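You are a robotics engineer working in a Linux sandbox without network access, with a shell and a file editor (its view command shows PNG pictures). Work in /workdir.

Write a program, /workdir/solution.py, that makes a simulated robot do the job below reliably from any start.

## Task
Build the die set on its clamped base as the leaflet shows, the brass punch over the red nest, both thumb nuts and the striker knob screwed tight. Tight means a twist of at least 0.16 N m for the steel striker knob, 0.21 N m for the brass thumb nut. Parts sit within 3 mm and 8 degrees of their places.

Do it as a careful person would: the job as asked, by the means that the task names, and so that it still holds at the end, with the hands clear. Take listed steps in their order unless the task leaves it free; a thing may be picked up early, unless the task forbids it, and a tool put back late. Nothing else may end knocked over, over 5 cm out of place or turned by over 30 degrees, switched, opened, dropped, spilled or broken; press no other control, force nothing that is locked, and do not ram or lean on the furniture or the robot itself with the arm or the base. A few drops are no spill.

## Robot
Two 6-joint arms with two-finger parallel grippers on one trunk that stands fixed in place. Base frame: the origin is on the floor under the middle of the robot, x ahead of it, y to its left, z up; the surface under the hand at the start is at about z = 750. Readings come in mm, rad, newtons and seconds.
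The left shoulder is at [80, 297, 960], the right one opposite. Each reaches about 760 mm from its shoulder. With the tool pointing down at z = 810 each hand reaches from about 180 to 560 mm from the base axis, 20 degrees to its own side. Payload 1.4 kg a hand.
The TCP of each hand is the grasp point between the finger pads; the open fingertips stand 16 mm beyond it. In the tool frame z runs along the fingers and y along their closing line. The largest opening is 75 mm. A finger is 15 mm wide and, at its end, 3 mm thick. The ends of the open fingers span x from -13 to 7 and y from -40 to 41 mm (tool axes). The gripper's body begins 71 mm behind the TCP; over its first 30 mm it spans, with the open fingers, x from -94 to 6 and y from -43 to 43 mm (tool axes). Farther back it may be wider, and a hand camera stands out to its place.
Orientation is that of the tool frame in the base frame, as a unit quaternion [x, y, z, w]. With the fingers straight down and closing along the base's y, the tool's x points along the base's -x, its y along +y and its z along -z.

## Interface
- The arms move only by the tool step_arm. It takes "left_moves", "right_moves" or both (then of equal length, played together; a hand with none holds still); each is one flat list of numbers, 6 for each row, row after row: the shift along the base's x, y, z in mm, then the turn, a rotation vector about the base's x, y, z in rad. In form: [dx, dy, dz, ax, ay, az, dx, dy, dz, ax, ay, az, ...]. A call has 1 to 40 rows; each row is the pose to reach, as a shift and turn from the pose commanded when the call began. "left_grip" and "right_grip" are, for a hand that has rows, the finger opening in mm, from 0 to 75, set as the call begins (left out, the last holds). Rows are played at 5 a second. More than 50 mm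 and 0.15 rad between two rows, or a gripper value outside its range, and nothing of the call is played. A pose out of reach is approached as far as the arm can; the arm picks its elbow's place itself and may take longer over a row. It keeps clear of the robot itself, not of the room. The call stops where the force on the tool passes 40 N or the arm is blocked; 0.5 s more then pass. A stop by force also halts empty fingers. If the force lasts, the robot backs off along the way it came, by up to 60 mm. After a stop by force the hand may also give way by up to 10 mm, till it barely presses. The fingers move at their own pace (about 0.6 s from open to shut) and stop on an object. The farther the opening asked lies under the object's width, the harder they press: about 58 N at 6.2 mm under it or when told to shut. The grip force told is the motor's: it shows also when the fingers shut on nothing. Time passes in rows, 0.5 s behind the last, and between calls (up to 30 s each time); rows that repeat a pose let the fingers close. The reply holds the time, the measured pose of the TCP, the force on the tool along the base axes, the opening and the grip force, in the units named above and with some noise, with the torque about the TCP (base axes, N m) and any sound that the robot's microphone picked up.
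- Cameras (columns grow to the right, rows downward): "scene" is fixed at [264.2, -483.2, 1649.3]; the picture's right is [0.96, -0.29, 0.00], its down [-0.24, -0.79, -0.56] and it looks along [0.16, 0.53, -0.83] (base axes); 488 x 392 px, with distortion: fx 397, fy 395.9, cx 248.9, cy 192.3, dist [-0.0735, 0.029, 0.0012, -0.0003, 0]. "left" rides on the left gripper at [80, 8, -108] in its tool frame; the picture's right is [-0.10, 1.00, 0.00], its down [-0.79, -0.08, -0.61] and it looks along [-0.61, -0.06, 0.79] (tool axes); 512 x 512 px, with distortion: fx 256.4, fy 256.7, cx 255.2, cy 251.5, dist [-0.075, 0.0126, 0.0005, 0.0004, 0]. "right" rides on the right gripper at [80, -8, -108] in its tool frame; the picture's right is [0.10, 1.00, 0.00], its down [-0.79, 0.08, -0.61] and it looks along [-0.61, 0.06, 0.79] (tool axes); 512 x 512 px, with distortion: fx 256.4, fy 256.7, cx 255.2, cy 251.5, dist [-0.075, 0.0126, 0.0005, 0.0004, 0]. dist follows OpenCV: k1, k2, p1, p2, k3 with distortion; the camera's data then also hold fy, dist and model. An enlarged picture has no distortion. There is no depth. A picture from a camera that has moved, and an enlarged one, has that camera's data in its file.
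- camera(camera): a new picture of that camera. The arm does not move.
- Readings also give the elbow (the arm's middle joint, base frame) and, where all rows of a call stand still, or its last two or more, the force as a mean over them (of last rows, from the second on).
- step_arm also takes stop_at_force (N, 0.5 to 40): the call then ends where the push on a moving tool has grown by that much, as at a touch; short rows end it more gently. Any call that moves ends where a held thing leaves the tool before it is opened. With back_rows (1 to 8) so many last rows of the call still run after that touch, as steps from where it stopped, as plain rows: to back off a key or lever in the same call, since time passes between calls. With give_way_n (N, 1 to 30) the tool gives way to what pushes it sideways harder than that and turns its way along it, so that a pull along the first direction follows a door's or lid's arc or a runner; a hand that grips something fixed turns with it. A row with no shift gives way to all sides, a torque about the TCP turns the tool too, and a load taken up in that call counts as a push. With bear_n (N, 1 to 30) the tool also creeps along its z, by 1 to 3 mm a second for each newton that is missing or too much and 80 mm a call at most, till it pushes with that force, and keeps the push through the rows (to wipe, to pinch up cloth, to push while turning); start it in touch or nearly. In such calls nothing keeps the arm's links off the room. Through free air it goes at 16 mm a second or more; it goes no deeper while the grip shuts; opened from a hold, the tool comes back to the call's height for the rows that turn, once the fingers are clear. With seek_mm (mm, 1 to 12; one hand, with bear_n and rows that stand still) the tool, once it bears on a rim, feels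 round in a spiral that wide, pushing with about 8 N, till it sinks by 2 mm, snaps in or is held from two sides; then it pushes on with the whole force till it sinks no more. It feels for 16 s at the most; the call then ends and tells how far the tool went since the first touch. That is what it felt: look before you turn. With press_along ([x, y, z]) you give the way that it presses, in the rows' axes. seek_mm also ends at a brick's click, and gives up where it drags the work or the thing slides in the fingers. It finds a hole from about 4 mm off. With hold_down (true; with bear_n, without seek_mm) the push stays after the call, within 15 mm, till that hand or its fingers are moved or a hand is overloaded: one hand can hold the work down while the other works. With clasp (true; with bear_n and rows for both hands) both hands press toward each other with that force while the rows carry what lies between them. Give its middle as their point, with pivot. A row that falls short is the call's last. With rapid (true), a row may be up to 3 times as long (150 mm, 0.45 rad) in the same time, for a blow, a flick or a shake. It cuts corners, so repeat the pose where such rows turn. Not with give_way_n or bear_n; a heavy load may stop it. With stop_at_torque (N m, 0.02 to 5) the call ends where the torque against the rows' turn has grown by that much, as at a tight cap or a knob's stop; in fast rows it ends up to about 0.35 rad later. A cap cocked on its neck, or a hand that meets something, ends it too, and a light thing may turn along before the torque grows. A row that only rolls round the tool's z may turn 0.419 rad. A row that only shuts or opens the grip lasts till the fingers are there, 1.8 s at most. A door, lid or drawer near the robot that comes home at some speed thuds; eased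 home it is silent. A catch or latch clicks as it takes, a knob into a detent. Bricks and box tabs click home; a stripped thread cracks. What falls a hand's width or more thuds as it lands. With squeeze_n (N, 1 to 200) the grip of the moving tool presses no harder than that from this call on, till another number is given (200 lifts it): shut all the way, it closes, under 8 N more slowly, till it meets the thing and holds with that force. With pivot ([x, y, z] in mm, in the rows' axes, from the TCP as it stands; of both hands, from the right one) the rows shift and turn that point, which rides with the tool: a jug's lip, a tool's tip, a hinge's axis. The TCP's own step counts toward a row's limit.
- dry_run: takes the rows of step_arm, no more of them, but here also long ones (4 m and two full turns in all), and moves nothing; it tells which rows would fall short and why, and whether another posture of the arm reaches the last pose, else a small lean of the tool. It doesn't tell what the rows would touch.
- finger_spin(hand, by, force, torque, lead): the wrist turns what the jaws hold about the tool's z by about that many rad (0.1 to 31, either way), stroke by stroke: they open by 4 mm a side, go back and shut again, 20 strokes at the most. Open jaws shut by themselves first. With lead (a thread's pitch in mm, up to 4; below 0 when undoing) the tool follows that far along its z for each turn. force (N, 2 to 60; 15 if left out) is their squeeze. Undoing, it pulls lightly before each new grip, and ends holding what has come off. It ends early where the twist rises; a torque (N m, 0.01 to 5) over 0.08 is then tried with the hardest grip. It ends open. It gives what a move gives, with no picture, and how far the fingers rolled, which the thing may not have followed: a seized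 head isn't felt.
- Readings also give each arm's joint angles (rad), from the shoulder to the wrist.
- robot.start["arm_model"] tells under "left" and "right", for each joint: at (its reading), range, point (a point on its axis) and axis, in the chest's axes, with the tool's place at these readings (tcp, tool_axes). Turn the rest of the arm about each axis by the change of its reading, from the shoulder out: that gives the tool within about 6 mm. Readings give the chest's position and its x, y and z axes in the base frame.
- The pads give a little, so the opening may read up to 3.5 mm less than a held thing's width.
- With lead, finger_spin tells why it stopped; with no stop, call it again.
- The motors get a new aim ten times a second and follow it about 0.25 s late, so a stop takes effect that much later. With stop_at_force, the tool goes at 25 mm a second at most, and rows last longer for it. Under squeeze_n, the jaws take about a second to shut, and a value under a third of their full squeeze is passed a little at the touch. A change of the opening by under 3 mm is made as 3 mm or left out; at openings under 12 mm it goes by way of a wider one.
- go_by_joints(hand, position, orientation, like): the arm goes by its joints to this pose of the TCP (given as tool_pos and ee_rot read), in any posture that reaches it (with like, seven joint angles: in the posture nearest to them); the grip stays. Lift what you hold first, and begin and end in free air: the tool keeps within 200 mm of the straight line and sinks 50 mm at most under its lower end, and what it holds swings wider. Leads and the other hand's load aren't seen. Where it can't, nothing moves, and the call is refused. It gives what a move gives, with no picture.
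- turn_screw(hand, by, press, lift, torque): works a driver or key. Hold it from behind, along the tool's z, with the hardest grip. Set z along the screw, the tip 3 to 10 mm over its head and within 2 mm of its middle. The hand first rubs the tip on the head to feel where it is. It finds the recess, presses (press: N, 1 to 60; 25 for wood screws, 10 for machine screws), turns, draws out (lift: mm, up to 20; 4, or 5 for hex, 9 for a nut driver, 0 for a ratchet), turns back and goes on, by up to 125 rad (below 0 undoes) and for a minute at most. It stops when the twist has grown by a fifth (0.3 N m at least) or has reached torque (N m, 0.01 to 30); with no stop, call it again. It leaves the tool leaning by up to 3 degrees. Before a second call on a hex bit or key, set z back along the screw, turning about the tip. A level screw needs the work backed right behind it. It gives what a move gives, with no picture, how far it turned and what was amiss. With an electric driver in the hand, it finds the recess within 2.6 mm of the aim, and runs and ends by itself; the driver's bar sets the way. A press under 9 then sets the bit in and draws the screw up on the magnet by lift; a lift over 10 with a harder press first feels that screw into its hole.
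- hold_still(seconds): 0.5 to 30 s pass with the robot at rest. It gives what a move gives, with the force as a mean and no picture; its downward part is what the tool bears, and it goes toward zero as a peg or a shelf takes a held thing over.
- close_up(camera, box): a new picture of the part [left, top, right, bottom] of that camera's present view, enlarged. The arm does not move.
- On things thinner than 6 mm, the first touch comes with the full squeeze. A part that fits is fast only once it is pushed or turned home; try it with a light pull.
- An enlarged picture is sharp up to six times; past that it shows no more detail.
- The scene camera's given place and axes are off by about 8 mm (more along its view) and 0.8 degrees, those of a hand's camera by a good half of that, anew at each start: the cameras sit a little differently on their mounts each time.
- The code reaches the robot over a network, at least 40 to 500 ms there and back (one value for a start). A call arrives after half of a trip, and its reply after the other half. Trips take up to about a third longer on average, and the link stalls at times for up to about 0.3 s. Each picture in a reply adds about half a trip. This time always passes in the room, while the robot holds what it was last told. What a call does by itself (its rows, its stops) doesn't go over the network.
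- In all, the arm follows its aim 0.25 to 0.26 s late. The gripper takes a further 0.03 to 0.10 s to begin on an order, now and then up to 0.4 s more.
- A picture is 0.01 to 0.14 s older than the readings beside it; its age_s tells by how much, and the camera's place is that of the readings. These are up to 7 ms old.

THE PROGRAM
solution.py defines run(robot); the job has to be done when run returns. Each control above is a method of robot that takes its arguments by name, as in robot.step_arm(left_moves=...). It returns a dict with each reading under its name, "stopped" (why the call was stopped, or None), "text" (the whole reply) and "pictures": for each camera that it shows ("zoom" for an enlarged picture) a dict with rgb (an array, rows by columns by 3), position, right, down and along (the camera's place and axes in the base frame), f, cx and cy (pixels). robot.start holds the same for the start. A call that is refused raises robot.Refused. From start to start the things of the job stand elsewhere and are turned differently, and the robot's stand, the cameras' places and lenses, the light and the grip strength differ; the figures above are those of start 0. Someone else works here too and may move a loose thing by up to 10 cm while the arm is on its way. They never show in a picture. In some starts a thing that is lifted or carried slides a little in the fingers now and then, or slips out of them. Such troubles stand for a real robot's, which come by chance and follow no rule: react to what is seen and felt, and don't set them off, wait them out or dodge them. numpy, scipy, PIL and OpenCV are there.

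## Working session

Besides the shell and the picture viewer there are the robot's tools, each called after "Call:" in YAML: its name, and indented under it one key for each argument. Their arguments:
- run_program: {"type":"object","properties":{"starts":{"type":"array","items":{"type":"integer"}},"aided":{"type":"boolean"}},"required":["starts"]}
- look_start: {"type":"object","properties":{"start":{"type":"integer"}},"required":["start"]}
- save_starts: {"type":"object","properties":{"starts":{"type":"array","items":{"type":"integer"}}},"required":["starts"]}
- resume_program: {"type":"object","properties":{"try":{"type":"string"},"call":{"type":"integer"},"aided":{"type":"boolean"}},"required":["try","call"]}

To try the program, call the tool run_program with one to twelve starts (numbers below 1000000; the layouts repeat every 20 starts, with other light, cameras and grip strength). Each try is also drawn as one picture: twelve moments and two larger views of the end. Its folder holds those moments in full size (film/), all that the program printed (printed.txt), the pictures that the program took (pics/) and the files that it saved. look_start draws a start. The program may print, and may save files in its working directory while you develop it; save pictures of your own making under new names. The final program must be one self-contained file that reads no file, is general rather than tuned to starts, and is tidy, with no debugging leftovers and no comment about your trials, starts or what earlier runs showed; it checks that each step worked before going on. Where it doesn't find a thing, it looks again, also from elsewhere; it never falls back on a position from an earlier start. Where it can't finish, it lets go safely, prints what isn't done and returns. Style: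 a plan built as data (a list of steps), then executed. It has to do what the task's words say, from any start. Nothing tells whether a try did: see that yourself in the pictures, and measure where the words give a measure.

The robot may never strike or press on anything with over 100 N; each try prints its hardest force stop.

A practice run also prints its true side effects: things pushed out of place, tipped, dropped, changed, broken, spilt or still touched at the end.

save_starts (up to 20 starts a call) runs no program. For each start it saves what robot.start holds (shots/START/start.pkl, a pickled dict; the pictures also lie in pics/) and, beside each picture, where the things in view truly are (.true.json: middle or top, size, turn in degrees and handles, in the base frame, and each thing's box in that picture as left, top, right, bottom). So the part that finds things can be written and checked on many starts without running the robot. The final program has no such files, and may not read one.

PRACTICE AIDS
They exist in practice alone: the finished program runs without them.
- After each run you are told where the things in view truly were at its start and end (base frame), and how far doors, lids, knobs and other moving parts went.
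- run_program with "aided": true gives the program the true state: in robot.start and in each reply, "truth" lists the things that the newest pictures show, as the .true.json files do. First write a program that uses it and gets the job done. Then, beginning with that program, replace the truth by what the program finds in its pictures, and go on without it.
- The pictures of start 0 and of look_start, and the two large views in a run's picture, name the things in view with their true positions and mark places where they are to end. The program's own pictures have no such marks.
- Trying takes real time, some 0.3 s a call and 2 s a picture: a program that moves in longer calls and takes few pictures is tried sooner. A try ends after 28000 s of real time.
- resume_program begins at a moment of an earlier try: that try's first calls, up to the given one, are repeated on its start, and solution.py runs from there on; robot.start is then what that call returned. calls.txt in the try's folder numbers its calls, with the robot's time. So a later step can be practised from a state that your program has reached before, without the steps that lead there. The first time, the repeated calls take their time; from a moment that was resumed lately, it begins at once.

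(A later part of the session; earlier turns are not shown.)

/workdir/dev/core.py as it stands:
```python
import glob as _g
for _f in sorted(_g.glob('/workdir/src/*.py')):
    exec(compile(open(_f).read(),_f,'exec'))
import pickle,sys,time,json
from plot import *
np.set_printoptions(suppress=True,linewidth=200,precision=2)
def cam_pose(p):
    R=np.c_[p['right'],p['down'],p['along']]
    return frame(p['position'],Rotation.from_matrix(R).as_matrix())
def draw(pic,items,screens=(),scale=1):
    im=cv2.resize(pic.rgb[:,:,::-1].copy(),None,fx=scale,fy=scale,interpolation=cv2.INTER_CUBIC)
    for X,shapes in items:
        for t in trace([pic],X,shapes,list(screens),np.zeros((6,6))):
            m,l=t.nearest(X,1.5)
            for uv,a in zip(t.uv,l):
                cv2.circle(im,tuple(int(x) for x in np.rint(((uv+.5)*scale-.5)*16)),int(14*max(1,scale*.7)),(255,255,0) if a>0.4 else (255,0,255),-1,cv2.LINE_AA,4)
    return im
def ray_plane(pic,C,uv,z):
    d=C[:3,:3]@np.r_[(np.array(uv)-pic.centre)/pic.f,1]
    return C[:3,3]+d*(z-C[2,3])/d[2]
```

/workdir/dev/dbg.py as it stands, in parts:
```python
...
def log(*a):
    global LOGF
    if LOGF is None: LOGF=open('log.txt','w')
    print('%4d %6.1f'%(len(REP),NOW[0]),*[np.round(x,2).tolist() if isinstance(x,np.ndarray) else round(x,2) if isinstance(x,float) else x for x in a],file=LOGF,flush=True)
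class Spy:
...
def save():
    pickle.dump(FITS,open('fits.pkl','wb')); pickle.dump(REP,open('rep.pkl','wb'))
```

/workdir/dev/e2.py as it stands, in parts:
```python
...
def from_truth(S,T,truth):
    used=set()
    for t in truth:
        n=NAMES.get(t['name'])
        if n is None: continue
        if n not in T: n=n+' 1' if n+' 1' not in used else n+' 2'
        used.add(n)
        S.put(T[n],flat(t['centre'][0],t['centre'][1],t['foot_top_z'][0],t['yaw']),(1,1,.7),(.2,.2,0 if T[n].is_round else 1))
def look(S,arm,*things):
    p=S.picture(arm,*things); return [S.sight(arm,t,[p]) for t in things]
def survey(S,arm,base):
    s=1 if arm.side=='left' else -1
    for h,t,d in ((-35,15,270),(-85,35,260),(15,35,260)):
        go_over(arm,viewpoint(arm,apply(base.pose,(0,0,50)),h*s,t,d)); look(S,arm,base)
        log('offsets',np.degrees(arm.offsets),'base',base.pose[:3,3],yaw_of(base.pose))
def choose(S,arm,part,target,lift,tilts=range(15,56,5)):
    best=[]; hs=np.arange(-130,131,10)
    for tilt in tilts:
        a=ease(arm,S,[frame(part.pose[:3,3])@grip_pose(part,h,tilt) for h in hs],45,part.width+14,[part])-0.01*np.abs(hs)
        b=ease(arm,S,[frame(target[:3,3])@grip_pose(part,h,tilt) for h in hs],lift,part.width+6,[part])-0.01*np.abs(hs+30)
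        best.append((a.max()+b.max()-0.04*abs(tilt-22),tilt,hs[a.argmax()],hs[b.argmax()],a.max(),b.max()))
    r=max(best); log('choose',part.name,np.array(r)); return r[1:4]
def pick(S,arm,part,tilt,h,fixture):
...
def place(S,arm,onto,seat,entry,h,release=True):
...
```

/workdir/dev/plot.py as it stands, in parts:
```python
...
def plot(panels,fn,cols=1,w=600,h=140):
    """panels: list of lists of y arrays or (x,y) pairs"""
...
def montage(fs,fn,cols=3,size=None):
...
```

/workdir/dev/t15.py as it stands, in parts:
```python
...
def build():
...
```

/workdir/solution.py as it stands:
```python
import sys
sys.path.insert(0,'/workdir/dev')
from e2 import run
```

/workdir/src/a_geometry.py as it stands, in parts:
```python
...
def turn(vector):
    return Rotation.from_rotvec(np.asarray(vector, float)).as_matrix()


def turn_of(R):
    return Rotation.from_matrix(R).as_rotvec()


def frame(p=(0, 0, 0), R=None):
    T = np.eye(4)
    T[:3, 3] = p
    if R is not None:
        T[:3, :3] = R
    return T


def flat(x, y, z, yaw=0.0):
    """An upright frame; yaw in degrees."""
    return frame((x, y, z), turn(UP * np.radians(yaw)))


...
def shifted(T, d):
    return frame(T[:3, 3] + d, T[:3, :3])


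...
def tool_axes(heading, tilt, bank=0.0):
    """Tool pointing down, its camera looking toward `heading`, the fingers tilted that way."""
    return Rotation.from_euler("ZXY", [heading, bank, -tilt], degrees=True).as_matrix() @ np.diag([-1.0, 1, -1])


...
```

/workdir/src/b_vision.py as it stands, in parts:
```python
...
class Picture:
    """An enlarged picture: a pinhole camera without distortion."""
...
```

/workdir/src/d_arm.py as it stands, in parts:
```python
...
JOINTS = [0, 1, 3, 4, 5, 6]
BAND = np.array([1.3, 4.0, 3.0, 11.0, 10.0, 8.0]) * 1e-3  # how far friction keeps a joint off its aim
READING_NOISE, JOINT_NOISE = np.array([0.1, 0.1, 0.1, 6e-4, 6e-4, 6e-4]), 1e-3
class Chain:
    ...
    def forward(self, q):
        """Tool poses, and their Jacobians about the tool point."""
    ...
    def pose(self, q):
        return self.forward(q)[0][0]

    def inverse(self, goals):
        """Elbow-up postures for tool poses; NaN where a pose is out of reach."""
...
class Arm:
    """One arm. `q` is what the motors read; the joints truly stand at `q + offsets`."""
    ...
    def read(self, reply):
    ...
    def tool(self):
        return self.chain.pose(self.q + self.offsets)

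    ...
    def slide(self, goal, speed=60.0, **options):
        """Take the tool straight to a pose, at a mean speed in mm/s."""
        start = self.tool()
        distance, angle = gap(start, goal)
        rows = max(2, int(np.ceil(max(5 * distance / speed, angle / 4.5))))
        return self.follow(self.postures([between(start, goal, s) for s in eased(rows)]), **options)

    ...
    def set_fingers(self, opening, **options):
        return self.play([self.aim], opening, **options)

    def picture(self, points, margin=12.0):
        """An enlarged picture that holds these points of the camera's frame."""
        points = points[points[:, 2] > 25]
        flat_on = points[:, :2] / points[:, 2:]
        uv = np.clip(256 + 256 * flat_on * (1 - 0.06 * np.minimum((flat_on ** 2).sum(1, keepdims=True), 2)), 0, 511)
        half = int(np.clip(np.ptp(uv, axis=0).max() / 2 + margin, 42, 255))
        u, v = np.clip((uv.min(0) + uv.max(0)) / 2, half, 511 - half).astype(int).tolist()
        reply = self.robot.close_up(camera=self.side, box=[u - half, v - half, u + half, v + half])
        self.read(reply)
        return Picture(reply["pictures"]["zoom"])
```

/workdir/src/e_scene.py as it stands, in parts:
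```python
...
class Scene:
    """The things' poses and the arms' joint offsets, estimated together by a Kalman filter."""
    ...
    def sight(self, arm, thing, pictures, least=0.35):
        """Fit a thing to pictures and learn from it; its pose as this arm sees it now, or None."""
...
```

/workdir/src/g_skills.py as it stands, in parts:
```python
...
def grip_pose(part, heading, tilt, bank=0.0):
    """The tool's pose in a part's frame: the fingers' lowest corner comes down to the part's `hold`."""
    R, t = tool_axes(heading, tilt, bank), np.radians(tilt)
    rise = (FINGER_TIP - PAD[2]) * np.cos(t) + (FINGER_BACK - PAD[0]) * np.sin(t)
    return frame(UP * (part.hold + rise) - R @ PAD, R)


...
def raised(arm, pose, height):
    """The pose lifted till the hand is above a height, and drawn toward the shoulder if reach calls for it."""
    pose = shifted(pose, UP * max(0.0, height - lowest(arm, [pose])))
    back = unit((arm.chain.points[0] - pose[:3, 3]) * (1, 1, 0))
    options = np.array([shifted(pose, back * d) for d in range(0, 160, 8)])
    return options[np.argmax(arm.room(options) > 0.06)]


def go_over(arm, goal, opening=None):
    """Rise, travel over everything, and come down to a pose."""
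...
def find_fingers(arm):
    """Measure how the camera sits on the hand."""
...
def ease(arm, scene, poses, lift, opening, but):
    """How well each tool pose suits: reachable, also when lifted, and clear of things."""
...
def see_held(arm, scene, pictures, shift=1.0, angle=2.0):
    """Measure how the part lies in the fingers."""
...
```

```bash
cd /workdir && python3 - <<'E'
s=open('src/d_arm.py').read()
s=s.replace('''        reply = self.robot.close_up(camera=self.side, box=[u - half, v - half, u + half, v + half])
        self.read(reply)
        return Picture(reply["pictures"]["zoom"])''','''        reply = self.robot.close_up(camera=self.side, box=[u - half, v - half, u + half, v + half])
        return Picture(reply["pictures"]["zoom"])''')
open('src/d_arm.py','w').write(s)
E
cat > dev/mock.py <<'E'
"""smoke test: ideal arms, blind fits"""
import sys,os,importlib,json,glob
os.makedirs('/workdir/tmp/mock',exist_ok=True); os.chdir('/workdir/tmp/mock'); sys.path.insert(0,'/workdir/dev')
import core
from core import *
core.fit=lambda pictures,X,shapes,doubt,screens=(): Fit(X,doubt@np.eye(6)*.5,.7,99)
class Mock:
    class Refused(Exception): pass
    def __init__(s,n):
        s.start=pickle.load(open(f'/workdir/shots/{n}/start.pkl','rb')); tr={}
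        for f in glob.glob(f'/workdir/shots/{n}/pics/*.true.json'):
            for t in json.load(open(f))['things']: tr[t['name'],tuple(t['centre'])]=t
        s.start['truth']=list(tr.values()); s.r={k:v for k,v in s.start.items() if k!='pictures'}; s.r['text']=''
        s.a={h:Arm(s,h) for h in ('left','right')}; s.T={h:a.tool() for h,a in s.a.items()}; s.pics=0; s.calls=0
    def step_arm(s,**k):
        s.calls+=1
        for h in s.a:
            if h+'_moves' not in k: continue
            rows=np.array(k[h+'_moves']).reshape(-1,6); assert len(rows)<=40 and np.isfinite(rows).all(); T0=prev=s.T[h]
            for r in rows:
                T=frame(T0[:3,3]+r[:3],turn(r[3:])@T0[:3,:3]); d,a=gap(T,prev); m=3 if k.get('rapid') else 1; assert d<=50*m and a<=8.59*m,(d,a); prev=T
            s.T[h]=T; q=s.a[h].chain.inverse(T)[0]; s.r['t']+=len(rows)*.2+.7
            s.r.update({h+'_tool_pos':T[:3,3].tolist(),h+'_ee_rot':Rotation.from_matrix(T[:3,:3]).as_quat().tolist(),h+'_joint angles':np.insert(q,2,0).tolist()})
            if h+'_grip' in k: s.r[h+'_width']=k[h+'_grip'] if k[h+'_grip']>0 else s.r[h+'_width']-14
        return dict(s.r)
    def hold_still(s,seconds): s.r['t']+=seconds; return dict(s.r)
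    def close_up(s,camera,box):
        assert min(box)>=0 and max(box)<=512; z=512/(box[2]-box[0]); s.pics+=1
        return dict(text='',pictures={'zoom':dict(rgb=np.zeros((512,512,3),np.uint8),f=256*z,cx=(256-box[0])*z,cy=(256-box[1])*z)})
if __name__=='__main__':
    m=importlib.import_module(sys.argv[1])
    for n in sys.argv[2:]:
        r=Mock(int(n)); t=time.time(); m.run(r); print(n,'sim s',int(r.r['t']),'calls',r.calls,'pics',r.pics,'cpu',int(time.time()-t))
E
python3 dev/mock.py e2 0; grep choose tmp/mock/log.txt
```

```text
0 sim s 263 calls 162 pics 88 cpu 9
   9   16.3 choose red nest [20.68, 50.0, 0.0, 30.0, 11.2, 10.6]
  45   50.3 choose blue nest [20.37, 40.0, 0.0, -70.0, 11.2, 9.89]
  82   89.2 choose spring 1 [22.28, 25.0, 0.0, -30.0, 11.2, 11.2]
 124  135.4 choose spring 2 [22.08, 30.0, 0.0, -30.0, 11.2, 11.2]
 166  180.4 choose bush 1 [22.32, 20.0, 0.0, -30.0, 11.2, 11.2]
 208  222.0 choose bush 2 [22.28, 25.0, 0.0, -30.0, 11.2, 11.2]
```

Call:
run_program:
  starts: [0]
  aided: true

```text
start 0: the program ran to its end; ended at 270 s after 234 calls; force stops 0; side effects: none; picture: runs/009_start0/film.png
truly, at the start (base frame, mm): silver punch plate middle [475.0, -261.0, 772.0], turned -61.0 degrees; green backing plate middle [550.0, -220.0, 771.0], turned -61.0 degrees; red nest middle [406.0, 131.0, 771.0], turned -64.0 degrees; yellow die spring middle [469.0, 287.0, 789.0], turned -64.0 degrees; bronze bush middle [517.0, 181.0, 774.0], turned -64.0 degrees; brass punch middle [619.0, -8.0, 775.0], turned -85.0 degrees; blue nest middle [358.0, 232.0, 771.0], turned -64.0 degrees; yellow die spring middle [494.0, 235.0, 789.0], turned -64.0 degrees; bronze bush middle [463.0, 156.0, 774.0], turned -64.0 degrees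; black punch middle [610.0, 101.0, 775.0], turned -85.0 degrees; steel striker knob middle [614.0, 47.0, 789.0], turned -85.0 degrees; brass thumb nut middle [413.0, 260.0, 766.0], turned -64.0 degrees; brass thumb nut middle [438.0, 208.0, 766.0], turned -64.0 degrees; plate rest middle [515.0, -239.0, 758.0], turned -61.0 degrees; wooden peg board middle [436.0, 207.0, 763.0], turned -64.0 degrees; steel weight middle [460.0, 434.0, 759.0], turned -90.0 degrees
truly, at the end (base frame, mm): silver punch plate middle [475.0, -261.0, 772.0], turned -61.0 degrees; green backing plate middle [550.0, -220.0, 771.0], turned -61.0 degrees; red nest middle [484.0, 33.0, 772.0], turned -35.0 degrees; yellow die spring middle [484.0, 74.0, 798.0], turned -96.0 degrees; bronze bush middle [484.0, 74.0, 843.0], turned -95.0 degrees; brass punch middle [619.0, -8.0, 775.0], turned -85.0 degrees; blue nest middle [484.0, -13.0, 772.0], turned -135.0 degrees; yellow die spring middle [484.0, -55.0, 798.0], turned -97.0 degrees; bronze bush middle [484.0, -54.0, 843.0], turned -95.0 degrees; black punch middle [610.0, 101.0, 775.0], turned -85.0 degrees; steel striker knob middle [614.0, 47.0, 789.0], turned -85.0 degrees; brass thumb nut middle [413.0, 260.0, 766.0], turned -64.0 degrees; brass thumb nut middle [438.0, 208.0, 766.0], turned -64.0 degrees; punch block middle [614.0, 47.0, 767.0], turned -85.0 degrees; plate rest middle [515.0, -239.0, 758.0], turned -61.0 degrees; leaflet middle [783.0, -68.0, 883.0], turned -93.0 degrees
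```

```bash
cd /workdir && cat $(ls -d runs/* | tail -1)/log.txt | cut -c1-150 | head -75
```

```text
   1    0.0    fit#0 fingers share 0.88 n 122 moved [-3.07, 0.79, 3.73] [0.2, 0.0, -0.1] f [357]
   5    7.0    fit#1 base share 0.69 n 352 moved [-1.51, -0.67, -0.71] [-1.2, 0.5, 0.6] f [482]
   5    7.0 offsets [0.19, -0.23, 0.42, -1.33, 0.13, -0.34] base [486.99, 8.43, 750.02] -89.87
   7   10.9    fit#2 base share 0.72 n 332 moved [-0.95, 0.31, -0.86] [-0.3, 0.1, 0.1] f [428]
   7   10.9 offsets [0.16, -0.4, 0.66, -1.41, -0.07, -0.98] base [486.99, 8.67, 750.02] -90.39
   9   17.0    fit#3 base share 0.61 n 288 moved [0.48, 0.45, 1.18] [0.2, -0.2, 0.0] f [473]
   9   17.0 offsets [0.11, -0.38, 0.7, -1.36, -0.19, -1.25] base [486.68, 8.92, 750.02] -90.6
   9   17.0 choose red nest [20.68, 50.0, 0.0, 30.0, 11.2, 10.6]
  12   22.3    fit#4 peg board share 0.87 n 72 moved [0.0, 2.56, -1.26] [-0.1, 0.2, -0.8] f [319]
  13   22.3    fit#5 red nest share 0.74 n 84 moved [-0.14, 0.49, -1.76] [-0.4, 0.4, -0.0] f [1407]
  15   24.4    fit#6 red nest share 0.83 n 87 moved [0.91, -0.67, 0.33] [-0.1, -0.0, -0.0] f [1544]
  17   26.0    fit#7 red nest share 0.82 n 83 moved [0.84, -1.08, 0.55] [0.0, -0.0, -0.1] f [1551]
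  17   26.0 at part [-0.56, 0.6, 0.37] F [-1.5, 0.8, 2.9]
  18   27.9 closed 30.9 F [-0.5, 0.5, 3.5]
  19   27.9    fit#8 red nest share 0.83 n 74 moved [0.52, 0.01, -0.1] [-0.1, -0.1, -0.0] f [1551]
  19   27.9 grip [1.49, -0.02, -0.42] [0.15, 0.37, 0.35]
  20   30.3 lifted 30.9 F [2.5, -1.7, -3.8]
  21   30.3    fit#9 red nest share 0.81 n 72 moved [1.06, 0.17, -0.3] [-0.1, -0.0, -0.0] f [1551]
  21   30.3 grip [1.05, 0.19, 0.58] [0.22, 0.35, 0.27]
  26   37.9    fit#10 red nest share 0.76 n 68 moved [0.09, 0.12, -0.15] [0.0, 0.3, -0.0] f [270, 1297]
  26   37.9    fit#11 base share 0.54 n 192 moved [-1.59, -0.58, 1.55] [0.3, -0.1, 0.2] f [270, 1297]
  26   37.9 rel [1.33, 0.87, 17.81] [-0.27, 0.38] F [-0.9, 0.8, 1.8] w 30.9
  29   39.8    fit#12 red nest share 0.76 n 68 moved [-0.08, -0.09, 0.05] [-0.1, -0.2, 0.0] f [281, 1549]
  29   39.8    fit#13 base share 0.58 n 194 moved [-0.27, -0.21, 1.04] [-0.2, 0.0, 0.3] f [281, 1549]
  29   39.8 rel [0.83, 0.45, 8.57] [-0.31, -0.5] F [0.1, -1.3, 1.5] w 30.9
  32   43.3 trimmed [0.11, -0.55, 6.63] [0.11, -0.46]
  33   44.5 down 2 [-0.39, 1.19, 3.31] [0.33, -0.26] F [-3.8, 6.9, 3.3]
  34   45.7 down 0 [-0.91, 1.02, -1.57] [0.18, -0.29] F [1.0, -1.7, 1.2]
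  35   47.0 down -1.5 [-0.39, 1.06, 0.88] [0.41, 0.01] F [-4.4, 6.3, 1.7]
  37   47.0    fit#14 red nest share 0.9 n 61 moved [0.42, -0.01, 0.04] [-0.1, -0.1, -0.0] f [279, 1551]
  37   47.0    fit#15 base share 0.55 n 179 moved [0.02, 0.46, 1.23] [-0.1, -0.0, 0.3] f [279, 1551]
  37   47.0 rel [-0.77, 0.86, 0.55] [0.46, -0.14] F [-4.4, 6.3, 1.7] w 30.9
  38   49.1 opened 37.9 [-0.3, 0.7, -0.1]
  40   50.9    fit#16 base share 0.55 n 190 moved [0.77, -0.06, 1.76] [0.2, -0.3, -0.1] f [268]
  41   50.9    fit#17 red nest share 0.85 n 72 moved [0.43, -0.88, -1.21] [-0.3, -0.3, 0.0] f [1527]
  41   50.9 placed red nest [0.12, -0.25, -1.05] [-0.24, 0.22]
  41   50.9 choose blue nest [20.25, 40.0, 0.0, -70.0, 11.2, 9.77]
  45   58.5    fit#18 peg board share 0.9 n 118 moved [0.74, -1.1, -2.51] [-0.3, 0.3, -0.2] f [414]
  46   58.5    fit#19 blue nest share 0.7 n 66 moved [-0.42, -0.83, -2.07] [-0.0, 0.2, -0.0] f [1448]
  48   60.6    fit#20 blue nest share 0.78 n 89 moved [1.41, 1.06, -0.82] [-0.4, 0.2, 0.0] f [1542]
  53   65.5    fit#21 blue nest share 0.82 n 90 moved [0.76, 0.09, -0.23] [-0.2, 0.2, -0.0] f [1551]
  53   65.5 at part [1.38, 0.71, 1.54] F [-2.9, 1.6, 2.2]
  54   67.3 closed 31.1 F [0.3, 0.5, 0.8]
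  55   67.3    fit#22 blue nest share 0.88 n 77 moved [0.38, -0.13, -0.13] [0.0, 0.1, -0.0] f [1551]
  55   67.3 grip [-1.74, 0.01, -1.2] [0.18, -0.02, -0.33]
  56   69.7 lifted 31.1 F [0.2, 0.2, -4.5]
  57   69.7    fit#23 blue nest share 0.8 n 71 moved [1.66, 0.06, -0.4] [0.1, -0.1, 0.0] f [1551]
  57   69.7 grip [-2.71, 0.01, 0.15] [0.07, -0.12, -0.24]
  62   79.4    fit#24 blue nest share 0.79 n 70 moved [0.49, -0.03, -0.18] [0.1, -0.0, -0.0] f [229, 1414]
  62   79.4    fit#25 base share 0.69 n 215 moved [0.85, 0.33, -0.21] [0.0, -0.2, -0.0] f [229, 1414]
  62   79.4 rel [-1.65, -0.35, 17.33] [0.48, 0.25] F [-3.3, 3.1, 1.5] w 31.1
  65   81.2    fit#26 blue nest share 0.84 n 64 moved [-0.43, -0.18, 0.14] [-0.1, 0.0, -0.0] f [229, 1551]
  65   81.2    fit#27 base share 0.71 n 183 moved [1.78, -0.82, -0.25] [-0.1, -0.1, -0.1] f [229, 1551]
  65   81.2 rel [-0.79, 0.66, 8.64] [-0.06, -0.07] F [0.6, 0.3, 2.4] w 31.1
  66   82.7 trimmed [-0.25, 0.02, 8.16] [-0.34, 0.08]
  67   83.9 down 2 [0.65, 0.12, 2.2] [-0.31, -0.18] F [1.2, -0.7, 1.7]
  68   85.1 down 0 [0.9, 0.31, 0.48] [-0.16, -0.12] F [-5.6, 3.3, 1.2]
  69   86.4 down -1.5 [-0.98, 0.87, -1.39] [-0.08, -0.24] F [1.2, -0.4, 2.9]
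  70   87.6 down -3 [0.78, 0.76, -2.75] [-0.02, 0.09] F [-6.2, 4.1, 1.2]
  72   87.6    fit#28 blue nest share 0.91 n 55 moved [-0.26, 0.04, 0.06] [0.0, 0.0, 0.0] f [229, 1551]
  72   87.6    fit#29 base share 0.7 n 157 moved [1.31, -0.38, -0.01] [-0.0, -0.1, -0.1] f [229, 1551]
  72   87.6 rel [0.79, 0.41, -2.91] [0.07, 0.13] F [-6.2, 4.1, 1.2] w 31.1
  73   89.5 opened 38.1 [-0.1, 0.4, -0.4]
  75   91.3    fit#30 base share 0.68 n 227 moved [1.73, -0.33, 1.11] [-0.0, 0.1, -0.1] f [229]
  76   91.3    fit#31 blue nest share 0.83 n 71 moved [-0.06, -0.8, -1.32] [-0.2, 0.5, -0.0] f [1539]
  76   91.3 placed blue nest [-0.01, -0.24, -1.16] [0.52, 0.12]
  76   91.3 choose spring 1 [22.28, 25.0, 0.0, -30.0, 11.2, 11.2]
  80  100.2    fit#32 peg board share 0.89 n 58 moved [1.39, -0.63, -0.78] [-0.1, 0.2, -0.2] f [357]
  81  100.2    fit#33 spring 1 share 0.76 n 96 moved [2.21, 1.49, -1.32] [0.3, 0.1, -0.1] f [1142]
  83  101.9    fit#34 spring 1 share 0.76 n 95 moved [0.67, 0.89, -1.15] [0.2, 0.1, -0.0] f [1107]
  85  103.9    fit#35 spring 1 share 0.75 n 93 moved [0.57, 0.68, -0.79] [0.1, 0.1, -0.0] f [1042]
  85  103.9 at part [0.07, -0.16, -0.45] F [0.0, 0.6, 2.2]
  86  105.8 closed 20.0 F [-5.1, 1.3, 1.8]
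  87  105.8    fit#36 spring 1 share 0.7 n 65 moved [1.41, -0.2, 0.2] [-0.0, -0.0, -0.0] f [1042]
  87  105.8 grip [-1.34, -0.03, -0.22] [0.18, 0.2, 0.0]
```

```bash
cd /workdir/dev && cat > t17.py <<'E'
from core import *
run=sys.argv[1]; st=int(run.split('start')[1])
REP=pickle.load(open(f'../runs/{run}/rep.pkl','rb'))
s=pickle.load(open(f'../shots/{st}/start.pkl','rb'))
class R: start=s
a=Arm(R,'left'); T=a.tool(); np.set_printoptions(precision=1)
out=[]
for i,(n,k,r) in enumerate(REP):
    if 'left_moves' not in k: continue
    row=np.array(k['left_moves'][-6:]); T=frame(T[:3,3]+row[:3],turn(row[3:])@T[:3,:3])
    aim=a.chain.inverse(T)[0]; q0=a.q; a.read(r); J=a.chain.forward(a.q)[1][0]
    tau=J.T@np.r_[a.force/1000,a.moment]; out.append((i,aim,a.q,tau,len(k['left_moves'])//6,T))
for (i,aim,q,tau,n,T),p in zip(out[1:],out):
    if 25<i<38 or 62<i<74: print(i+1,n,'daim',(aim-p[1])*1e3,'dq',(q-p[2])*1e3,'lead',(aim-q)*1e3,'tau',tau[:4])
L=np.array([(o[1]-o[2])*1e3 for o in out]);Tq=np.array([o[3] for o in out])
plot([[(np.clip(L[:,j],-30,30),np.clip(Tq[:,j],-5,5))] for j in range(6)],'../tmp/m.png',3,400,250)
E
python3 t17.py 009_start0
```

```text
27 4 daim [  4.5   9.9  29.5 -46.8   7.8 -20.4] dq [  1.2  11.3  23.9 -47.2   0.7 -12. ] lead [ 2.2  7.   1.3 -9.2 18.4 -6.9] tau [ 0.5 -0.9 -0.7 -0.3]
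30 2 daim [ 0.   0.  -0.  25.5  1.6  0. ] dq [-0.4  1.4  0.8  8.1  2.8 -1.2] lead [ 2.6  5.5  0.5  8.2 17.3 -5.7] tau [ 0.3 -0.2 -0.   0. ]
31 2 daim [ -0.   -0.    0.  -29.  -22.3  -0. ] dq [  1.4   1.3  -0.9 -10.4  -0.8  -0.6] lead [  1.2   4.2   1.4 -10.4  -4.2  -5.1] tau [-0.4 -0.9 -0.5 -0. ]
32 2 daim [ 0.   0.  -0.  25.4 22.5  0. ] dq [1.  1.  2.8 0.2 2.7 0.2] lead [ 0.2  3.2 -1.4 14.8 15.6 -5.2] tau [ 0.  -0.6 -0.7 -0.4]
33 3 daim [ -4.1  18.4 -16.9   2.7 -26.4  17.5] dq [ -3.   15.6 -15.9   7.1   0.9   2.4] lead [ -0.9   6.1  -2.4  10.5 -11.7   9.8] tau [-1.8 -0.4  1.6  1.4]
34 3 daim [  0.    4.    7.4 -27.4   0.    0. ] dq [ -1.    6.6   9.3 -17.9  -1.4   0.3] lead [  0.1   3.4  -4.3   0.9 -10.2   9.5] tau [ 0.4 -0.8 -0.9 -0.4]
35 3 daim [ 2.6 -5.  -5.  18.   0.   0. ] dq [  0.4   0.4 -13.9  19.3  -1.1  -1.1] lead [ 2.4 -1.9  4.6 -0.4 -9.2 10.6] tau [-1.5  0.4  2.   1.5]
38 1 daim [0. 0. 0. 0. 0. 0.] dq [ 0.2 -0.2 -0.4  1.3  1.2  1.2] lead [  2.2  -1.8   5.   -1.7 -10.4   9.3] tau [-0.2  0.1  0.2  0.1]
66 2 daim [ 0.  -0.   0.   0.1 -5.3  0. ] dq [-0.5  0.2  3.6 -5.4 -4.7  3.6] lead [  0.5   4.9  -1.4  -9.4 -12.2   4.7] tau [-0.3 -0.6 -0.6 -0.2]
67 3 daim [  3.4  13.3   4.3 -17.8  28.3 -13.2] dq [  2.4  12.1   6.2 -21.3   2.4  -1.6] lead [ 1.5  6.1 -3.2 -5.8 13.8 -6.9] tau [-0.1 -0.9 -0.9 -0.3]
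68 3 daim [ 0.   4.2 -4.5 16.3  0.   0. ] dq [ 1.   5.7 -4.2  0.8  2.1  0.1] lead [ 0.6  4.6 -3.5  9.7 11.7 -6.9] tau [0.4 0.5 1.9 1.3]
69 3 daim [-2.6  3.2  7.1 -4.2  0.   0. ] dq [-2.9  1.2  6.3 -7.9  1.6 -1.9] lead [ 0.8  6.6 -2.8 13.4 10.  -5. ] tau [-0.2 -1.6 -1.2 -0.4]
70 3 daim [ 2.6  3.2 -5.  -4.2  0.  16. ] dq [  2.3   9.2 -13.3   9.3  -1.9   0.7] lead [ 1.2  0.5  5.5 -0.1 11.9 10.3] tau [0.2 0.6 2.2 1.5]
73 1 daim [0. 0. 0. 0. 0. 0.] dq [ 0.4 -1.5  0.8  0.6  1.4 -0.1] lead [ 0.8  2.   4.8 -0.7 10.5 10.4] tau [-0.1  0.2  0.2  0.1]
74 6 daim [  0.3 -55.3 -30.9  79.8  -0.7  -1.7] dq [  0.9 -47.  -22.6  71.9   1.2   1. ] lead [ 0.2 -6.3 -3.5  7.2  8.7  7.8] tau [-0.2  1.6  1.1  0.3]
```

View /workdir/tmp/m.png

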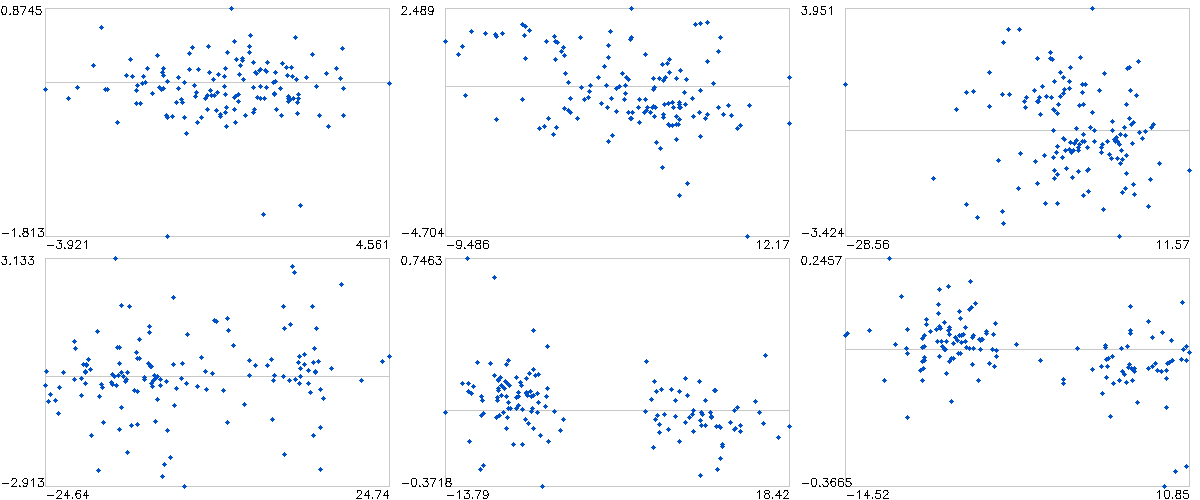

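```bash
cd /workdir && cat runs/009_start0/log.txt | cut -c1-130 | tail -n +76 | grep -v "fit#" | grep -v "choose" | awk '{$2="";print}' | sed 's/, /,/g' | head -60
```

```text
88  lifted 20.0 F [0.5,0.5,-4.9]
89  grip [-1.42,-0.06,-0.15] [0.18,0.21,-0.0]
93  rel [-0.5,-0.86,130.66] [-0.08,-0.11] F [-4.5,2.0,-2.5] w 20.0
96  rel [-0.19,-1.77,118.16] [0.04,0.17] F [-2.3,1.7,-0.3] w 20.0
99  trimmed [-0.53,-0.59,117.69] [0.41,-0.13]
100  down 114 [-0.86,-0.01,114.03] [0.24,-0.06] F [0.0,-0.5,1.3]
101  down 111 [-0.98,0.49,112.16] [0.08,-0.03] F [0.6,-0.1,2.8]
102  down 106 [0.26,-0.08,106.38] [0.11,0.04] F [1.1,0.1,2.5]
103  down 96 [-0.57,0.61,97.72] [0.07,-0.04] F [-0.5,-0.2,1.5]
104  down 20 [0.2,-0.66,20.68] [0.23,0.07] F [-1.1,0.4,1.6]
105  down 6 [-0.42,-0.38,6.23] [0.18,0.02] F [0.0,0.0,1.6]
106  down 2 [-0.72,-0.16,2.37] [0.23,0.11] F [-0.3,1.1,2.4]
107  down 0 [-0.44,-0.26,0.62] [0.22,0.11] F [-0.6,0.1,4.6]
108  down -1.5 [-1.2,-0.22,0.1] [0.15,0.21] F [0.2,-0.8,6.6]
109  down -3 [-0.09,-0.35,-0.1] [0.2,-0.03] F [1.7,-0.6,9.8]
111  rel [0.33,0.16,0.14] [0.07,0.01] F [1.7,-0.6,9.8] w 20.0
112  opened 28.0 [1.3,-0.4,-1.0]
115  placed spring 1 [0.19,-0.07,0.85] [-0.11,-0.3]
127  at part [1.43,-2.41,0.62] F [0.3,0.3,0.7]
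128  closed 20.0 F [-5.6,0.7,0.9]
129  grip [-4.13,-0.21,-0.52] [-0.59,0.05,-0.48]
130  lifted 20.0 F [-0.9,0.0,-4.2]
131  grip [-4.14,-0.18,-0.53] [-0.54,-0.18,-0.51]
135  rel [-0.85,-0.31,130.3] [-0.05,-0.16] F [-9.1,7.2,-3.9] w 20.0
138  rel [0.32,-1.19,117.95] [0.16,0.3] F [6.1,-6.1,1.8] w 20.0
141  trimmed [-0.35,0.77,117.71] [0.47,-0.24]
142  down 114 [-1.56,-0.08,112.69] [0.28,0.2] F [8.0,-6.9,1.7]
143  down 111 [-0.25,-0.98,108.3] [0.15,0.12] F [9.6,-8.2,1.1]
144  down 106 [-1.28,-0.47,103.45] [0.2,0.17] F [8.0,-7.7,2.4]
145  down 96 [0.91,-0.41,95.54] [-0.0,-0.1] F [8.4,-6.0,0.7]
146  down 20 [-0.64,0.16,21.0] [-0.16,0.09] F [0.4,-0.6,1.8]
147  down 6 [-0.05,0.27,7.28] [0.03,-0.22] F [0.1,0.3,2.7]
148  down 2 [-1.29,0.28,2.6] [0.07,0.12] F [-3.7,3.3,1.0]
149  down 0 [-0.17,-0.3,0.29] [0.1,0.13] F [-1.4,1.6,2.0]
150  down -1.5 [0.16,0.19,-0.87] [0.0,0.06] F [1.7,-0.6,3.1]
151  down -3 [0.13,0.3,-1.25] [-0.0,0.07] F [-3.6,2.5,4.4]
153  rel [0.64,0.1,0.31] [-0.28,-0.14] F [-3.6,2.5,4.4] w 20.0
154  opened 28.0 [-0.1,1.0,0.3]
157  placed spring 2 [0.45,0.17,2.21] [-0.25,-0.26]
169  at part [2.27,0.72,1.0] F [-2.4,0.9,-0.3]
170  closed 17.4 F [-2.1,1.4,0.2]
171  grip [-2.38,-0.03,-0.99] [-0.03,-0.41,0.36]
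172  lifted 17.4 F [-0.7,0.9,-3.6]
173  grip [-2.35,-0.0,-1.03] [0.02,-0.45,0.34]
177  rel [-2.26,-1.84,70.36] [0.27,0.48] F [-5.0,3.2,-3.0] w 17.4
180  rel [0.77,0.63,59.45] [-0.21,-0.27] F [0.3,0.9,1.0] w 17.4
183  trimmed [0.49,1.88,58.1] [-0.17,-0.6]
184  down 54 [-0.61,1.52,53.43] [0.26,-0.26] F [-1.5,0.9,0.4]
185  down 51 [0.12,0.21,50.31] [-0.22,-0.11] F [-0.5,0.4,-2.9]
186  down 46 [0.89,-0.53,45.7] [-0.1,-0.09] F [1.2,-0.2,1.1]
187  down 36 [-1.66,0.61,36.86] [0.35,-0.04] F [0.3,0.4,3.9]
188  down 20 [-1.32,-0.48,19.98] [0.26,0.11] F [-0.8,-0.1,2.1]
189  down 6 [-0.9,-0.51,7.43] [0.09,0.05] F [-1.2,0.7,3.1]
190  down 2 [-0.94,-0.43,3.05] [0.08,0.09] F [-1.0,1.1,2.6]
191  down 0 [-0.98,-0.28,1.26] [0.07,0.08] F [1.5,0.1,5.2]
192  down -1.5 [-0.97,-0.25,0.87] [0.07,0.07] F [1.6,-0.2,7.1]
194  rel [-0.2,-0.57,1.26] [-0.15,-0.38] F [1.6,-0.2,7.1] w 17.4
195  opened 24.4 [-0.8,-0.5,-0.1]
198  placed bush 1 [-0.16,-0.13,1.38] [-0.28,-0.31]
210  at part [0.51,-0.14,0.21] F [-3.9,1.4,1.6]
```

```bash
cd /workdir/dev && cat > show.py <<'E'
from plot import *
import sys,glob
run=sorted(glob.glob('/workdir/runs/%s*'%sys.argv[1]))[-1]
size=int(sys.argv[2]); fs=[]
for k in sys.argv[3:]:
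    fs+=[f'{run}/raw/{int(k[1:]):03d}.png'] if k[0]=='r' else sorted(glob.glob(f'{run}/fits/{int(k.split("_")[0]):03d}_{k.split("_")[1] if "_" in k else "*"}.jpg'))
montage([cv2.imread(f)[::-1,::-1].copy() for f in fs],'/workdir/tmp/m.png',min(len(fs),1600//size),size)
E
grep -n "fit#.*\(spring 1\|bush 1\)" ../runs/009_start0/log.txt | awk '{print $4,$5,$6,$8}' | tr '\n' ';'; python3 show.py 009 400 7 12_1 13 39_1 40 73_1
```

```text
fit#33 spring 1 0.76;fit#34 spring 1 0.76;fit#35 spring 1 0.75;fit#36 spring 1 0.7;fit#37 spring 1 0.72;fit#38 spring 1 0.69;fit#40 spring 1 0.7;fit#42 spring 1 0.77;fit#45 spring 1 0.81;fit#61 bush 1 0.84;fit#62 bush 1 0.82;fit#63 bush 1 0.83;fit#64 bush 1 0.84;fit#65 bush 1 0.89;fit#66 bush 1 0.84;fit#68 bush 1 0.85;fit#70 bush 1 0.82;fit#73 bush 1 0.81;
```

View /workdir/tmp/m.png

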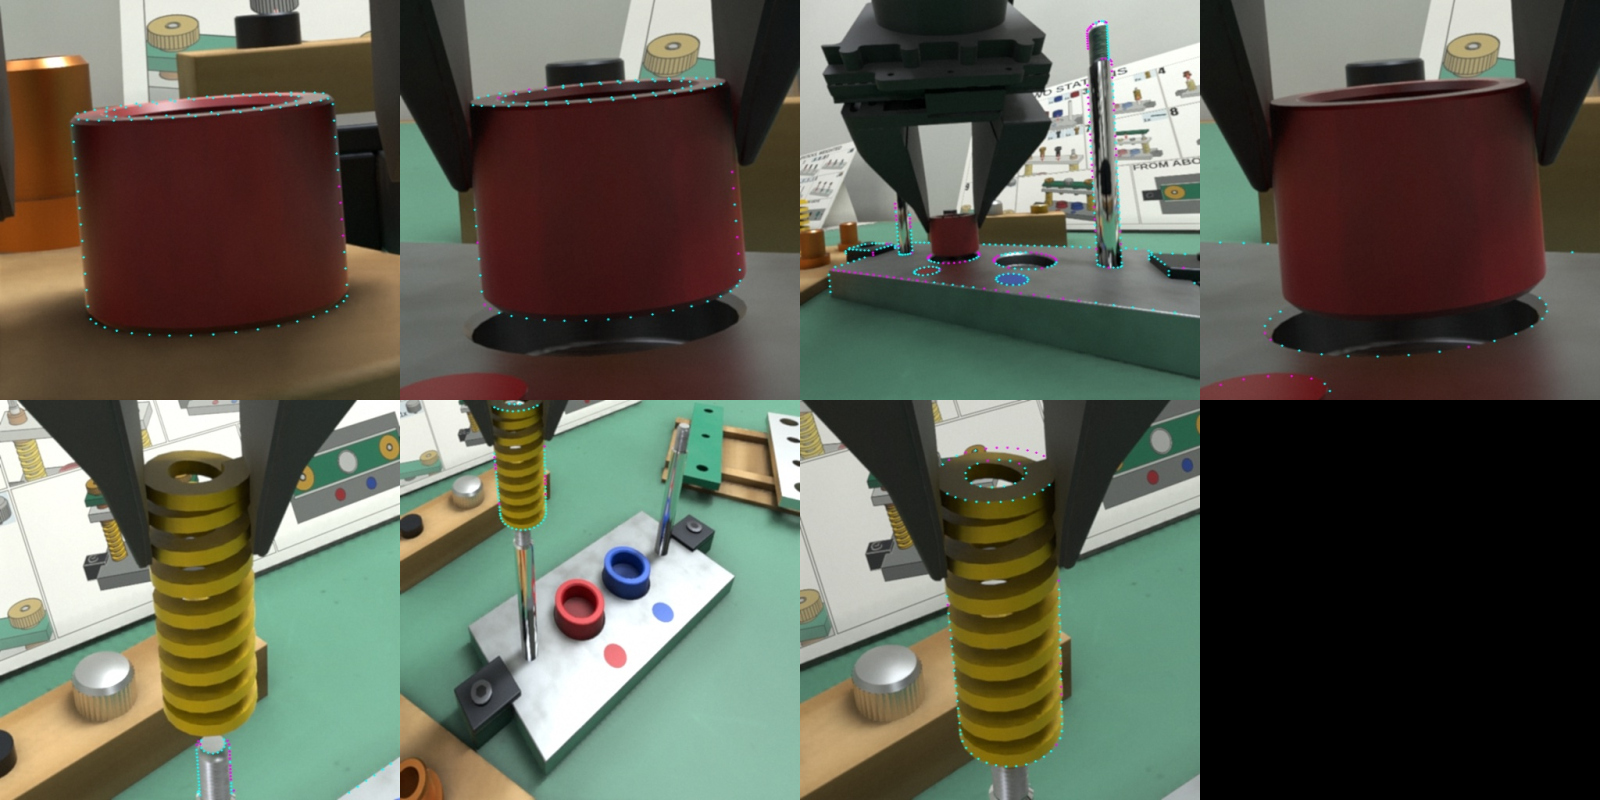

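```bash
cd /workdir && sed -i 's/BAND = np.array(\[1.3, 4.0, 3.0,/BAND = np.array([1.3, 4.0, 0.8,/' src/d_arm.py && tail -3 runs/009_start0/calls.txt | cut -c1-200 && cat >> dev/dbg.py <<'E'
def keep(S,tag,extra=None):
    st=dict(arms={a.side:dict({k:getattr(a,k) for k in ('offsets','sag','way','aim','mount','grip','q','width','force','moment')},held=a.held.name if a.held else None,chain=a.chain.__dict__) for a in S.arms},
            poses={t.name:t.pose for t in S.things},spread=S.spread,calls=BASECALL[0]+len(REP),extra=extra)
    pickle.dump(st,open('state_%s.pkl'%tag.replace(' ','_'),'wb')); log('STATE',tag,'call',st['calls'])
BASECALL=[0]
def restore(S,fn):
    st=pickle.load(open(fn,'rb')); T={t.name:t for t in S.things}
    for a in S.arms:
        d=dict(st['arms'][a.side]); h=d.pop('held'); a.chain.__dict__.update(d.pop('chain')); a.__dict__.update(d); a.held=T.get(h)
    for n,p in st['poses'].items(): T[n].pose=p
    S.spread=st['spread']; BASECALL[0]=st['calls']; return st['extra']
E
cat > dev/e3.py <<'E'
from e2 import *
def plate(S,arm,part,base,z,entry):
    opts=[]
    for tilt in range(10,41,5):
        for h in (0,180):
            G=grip_pose(part,h,tilt)
            a=ease(arm,S,[part.pose@G],40,part.width+16,[part])[0]
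            for flip in (0,180):
                b=ease(arm,S,[base.pose@flat(0,0,z,flip)@G],entry+16,part.width+8,[part])[0]
                opts.append((a+b-.04*tilt,tilt,h,flip,a,b))
    r=max(opts); log('choose',np.array(r)); _,tilt,h,flip,_,_=r; G=grip_pose(part,h,tilt)
    go_over(arm,raised(arm,part.pose@G,HOVER),opening=part.width+16)
    seen,=look(S,arm,part)
    arm.slide(shifted(seen@G,UP*18)); seen,=look(S,arm,part)
    arm.slide(seen@G,25); seen,=look(S,arm,part); log('at part',(inv(seen@G)@arm.tool())[:3,3],'F',arm.force)
    arm.set_fingers(0,squeeze_n=part.squeeze); log('closed',arm.width,'F',arm.force)
    arm.grip=inv(arm.tool())@seen; arm.grip[1,3]=0; arm.held=part; part.pose=None
    arm.slide(shifted(arm.tool(),UP*32),25,free=False); log('lifted',arm.width,'F',arm.force)
    arm.set_fingers(None); log('still',arm.force,arm.moment,(arm.aim-arm.q)*1e3)
    see_held(arm,S,[S.picture(arm,part)],1.5,3)
    log('grip',(arm.grip@G)[:3,3],np.degrees(turn_of((arm.grip@G)[:3,:3])))
    ref=[base.pose]; seat=np.array([0,0,z])
    def goal(up,y=0): return ref[0]@flat(0,y,z+up,flip)@inv(arm.grip)
    def rel():
        X=inv(ref[0])@arm.tool()@arm.grip@flat(0,0,0,flip); return X[:3,3]-seat,np.degrees(turn_of(X[:3,:3]))
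    def both():
        pics=[S.picture(arm,base,part)]
        see_held(arm,S,pics); s=S.sight(arm,base,pics,0.25)
        if s is not None: ref[0]=s
        log('rel',*rel(),'F',arm.force,'w',arm.width)
    go_over(arm,goal(entry+14,-45)); both()
    arm.slide(goal(entry+6,-45),25); both()
    arm.slide(goal(entry+6),40); both()
    ups=[entry+2,entry-2,entry-5,entry-10]+([28,24,20,17,14,8] if part.name=='silver' else [18,14,8])+[3,0,-2,-4,-6]
    for up in ups:
        arm.slide(goal(up),25,free=up>entry); log('down',up,*rel(),'F',arm.force)
        if rel()[0][2]>up+3.2 or arm.force[2]>14: break
    both()
    arm.set_fingers(part.width+10); log('opened',arm.width,arm.force)
    S.put(part,base.pose@flat(0,0,z,flip),(.5,.5,3),(1,1,.5),base); arm.held=None
    arm.slide(shifted(arm.tool(),UP*35),30,free=False)
    look(S,arm,base); look(S,arm,part); X=inv(base.pose)@part.pose; log('placed',part.name,X[:3,3]-seat,np.degrees(X[:2,2]))
def park(arm):
    go_over(arm,frame((300,350 if arm.side=='left' else -350,1000),tool_axes(0,20)))
def run(robot):
    robot=dbg.Spy(robot)
    try:
        s0=pickle.load(open('/workdir/shots/0/start.pkl','rb')); robot.start={**s0,**robot.start}
        L,R=arms=[Arm(robot,'left'),Arm(robot,'right')]; T=build(); S=Scene(arms,list(T.values())); base=T['base']
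        tr=[t for f in ('scene','left','right') for t in json.load(open(f'/workdir/shots/0/pics/000_{f}.true.json'))['things']]
        from_truth(S,T,list({(t['name'],tuple(t['centre'])):t for t in tr}.values()))
        S.put(T['block'],flat(614.5,47,750,-85),(1,1,.3),(.1,.1,1))
        S.put(base,flat(484,10,750,-90),(2,2,.3),(.1,.1,1))
        for n,x,z in [('red nest',-23,10),('blue nest',23,10),('spring 1',-64,18),('spring 2',64,18),('bush 1',-64,78),('bush 2',64,78)]: S.put(T[n],base.pose@frame((x,0,z)),.5,.3,base)
        L.set_fingers(75); L.set_fingers(75); find_fingers(L); find_fingers(R)
        survey(S,L,base); park(L); survey(S,R,base)
        plate(S,R,T['silver'],base,86,48); dbg.keep(S,'silver')
        for n,x in (('brass punch',-23),('black punch',23)):
            sv=T['silver']; p=inv(sv.pose)@base.pose@frame((x,0,0)); seat=np.array([23*np.sign(p[0,3]),0,-16])
            tilt,h0,h1=choose(S,R,T[n],sv.pose@frame(seat),44)
            pick(S,R,T[n],tilt,h0,T['block']); place(S,R,sv,seat,28,h1); dbg.keep(S,n)
        plate(S,R,T['green'],base,108,26); dbg.keep(S,'green'); park(R)
        n='nut 1'; seat=np.array([-64,0,118]); tilt,h0,h1=choose(S,L,T[n],base.pose@frame(seat),32)
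        pick(S,L,T[n],tilt,h0,T['board']); dbg.keep(S,'nutheld'); place(S,L,base,seat,16,h1,False); dbg.keep(S,'nuton')
    finally: dbg.save()
E
sed -i 's/e2/e3/' solution.py; python3 dev/mock.py e3 0; grep choose tmp/mock/log.txt
```

```text
232 269.3 s step_arm
233 269.4 s close_up
234 269.7 s close_up
0 sim s 243 calls 126 pics 68 cpu 7
  18   33.6 choose [21.2, 30.0, 0.0, 180.0, 11.2, 11.2]
  44   69.0 choose brass punch [21.08, 40.0, 50.0, -20.0, 10.7, 11.1]
  77  101.9 choose black punch [18.07, 55.0, 60.0, -30.0, 8.19, 11.2]
 119  151.7 choose [20.8, 25.0, 0.0, 180.0, 11.2, 10.6]
 159  209.3 choose nut 1 [22.32, 20.0, 0.0, -30.0, 11.2, 11.2]
```

```bash
cd /workdir && python3 - <<'E'
s=open('dev/e3.py').read()
s=s.replace("for n,x in (('brass punch',-23),('black punch',23)):","for n,x,A,B in (('brass punch',-23,R,L),('black punch',23,L,R)):\n            if A is L: park(R)")
s=s.replace("choose(S,R,T[n],sv","choose(S,A,T[n],sv").replace("pick(S,R,T[n],tilt,h0,T['block']); place(S,R,sv,seat,28,h1); dbg.keep(S,n)","pick(S,A,T[n],tilt,h0,T['block']); place(S,A,sv,seat,28,h1); dbg.keep(S,n)\n        park(L)")
open('dev/e3.py','w').write(s)
E
python3 dev/mock.py e3 0; grep choose tmp/mock/log.txt
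cat > dev/lg.sh <<'E'
#!/bin/bash
# lg.sh run [grep args]
d=$(ls -d /workdir/runs/$1* | tail -1); shift
awk '{$2="";print}' $d/log.txt | sed 's/, /,/g; s/  */ /g' | { if [ $# -gt 0 ]; then grep "$@"; else cat; fi; } | cut -c1-220
E
chmod +x dev/lg.sh
```

```text
0 sim s 245 calls 127 pics 68 cpu 6
  18   33.6 choose [21.2, 30.0, 0.0, 180.0, 11.2, 11.2]
  44   69.0 choose brass punch [21.08, 40.0, 50.0, -20.0, 10.7, 11.1]
  78  107.2 choose black punch [21.98, 30.0, -10.0, -30.0, 11.1, 11.2]
 121  154.5 choose [20.8, 25.0, 0.0, 180.0, 11.2, 10.6]
 160  210.8 choose nut 1 [22.32, 20.0, 0.0, -30.0, 11.2, 11.2]
```

Call:
resume_program:
  try: "009_start0"
  call: 234
  aided: true

```text
start 0: the program crashed; ended at 382 s after 74 calls; force stops 0; side effects: tool punch is still touched; picture: runs/010_start0/film.png
truly, at the start (base frame, mm): silver punch plate middle [475.0, -261.0, 772.0], turned -61.0 degrees; green backing plate middle [550.0, -220.0, 771.0], turned -61.0 degrees; red nest middle [406.0, 131.0, 771.0], turned -64.0 degrees; yellow die spring middle [469.0, 287.0, 789.0], turned -64.0 degrees; bronze bush middle [517.0, 181.0, 774.0], turned -64.0 degrees; brass punch middle [619.0, -8.0, 775.0], turned -85.0 degrees; blue nest middle [358.0, 232.0, 771.0], turned -64.0 degrees; yellow die spring middle [494.0, 235.0, 789.0], turned -64.0 degrees; bronze bush middle [463.0, 156.0, 774.0], turned -64.0 degrees; black punch middle [610.0, 101.0, 775.0], turned -85.0 degrees; steel striker knob middle [614.0, 47.0, 789.0], turned -85.0 degrees; brass thumb nut middle [413.0, 260.0, 766.0], turned -64.0 degrees; brass thumb nut middle [438.0, 208.0, 766.0], turned -64.0 degrees; plate rest middle [515.0, -239.0, 758.0], turned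 -61.0 degrees; wooden peg board middle [436.0, 207.0, 763.0], turned -64.0 degrees; steel weight middle [460.0, 434.0, 759.0], turned -90.0 degrees
truly, at the end (base frame, mm): silver punch plate middle [486.0, 10.0, 859.0], turned 90.0 degrees; green backing plate middle [550.0, -220.0, 771.0], turned -61.0 degrees; red nest middle [484.0, 33.0, 772.0], turned -35.0 degrees; yellow die spring middle [484.0, 74.0, 798.0], turned -96.0 degrees; bronze bush middle [484.0, 74.0, 843.0], turned -95.0 degrees; brass punch middle [491.0, 31.0, 890.0], turned -155.0 degrees; blue nest middle [484.0, -13.0, 772.0], turned -135.0 degrees; yellow die spring middle [484.0, -55.0, 798.0], turned -98.0 degrees; bronze bush middle [484.0, -54.0, 843.0], turned -96.0 degrees; black punch middle [610.0, 101.0, 775.0], turned -85.0 degrees; steel striker knob middle [615.0, 46.0, 789.0], turned -85.0 degrees; brass thumb nut middle [413.0, 260.0, 766.0], turned -64.0 degrees; brass thumb nut middle [438.0, 208.0, 766.0], turned -64.0 degrees; punch block middle [615.0, 46.0, 767.0], turned -85.0 degrees; wooden peg board middle [436.0, 207.0, 763.0], turned -65.0 degrees; steel weight middle [460.0, 434.0, 759.0], turned -90.0 degrees
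Traceback (most recent call last):
  File "/workdir/dev/e3.py", line 62, in run
    pick(S,A,T[n],tilt,h0,T['block']); place(S,A,sv,seat,28,h1); dbg.keep(S,n)
                                       ~~~~~^^^^^^^^^^^^^^^^^^^
  File "/workdir/dev/e2.py", line 55, in place
    arm.slide(goal(entry+3),25); both()
    ~~~~~~~~~^^^^^^^^^^^^^^^^^^
  File "/workdir/src/d_arm.py", line 148, in slide
    return self.follow(self.postures([between(start, goal, s) for s in eased(rows)]), **options)
           ~~~~~~~~~~~^^^^^^^^^^^^^^^^^^^^^^^^^^^^^^^^^^^^^^^^^^^^^^^^^^^^^^^^^^^^^^^^^^^^^^^^^^
  File "/workdir/src/d_arm.py", line 125, in follow
    raise Trouble("a pose is out of reach")
core.Trouble: a pose is out of reach
```

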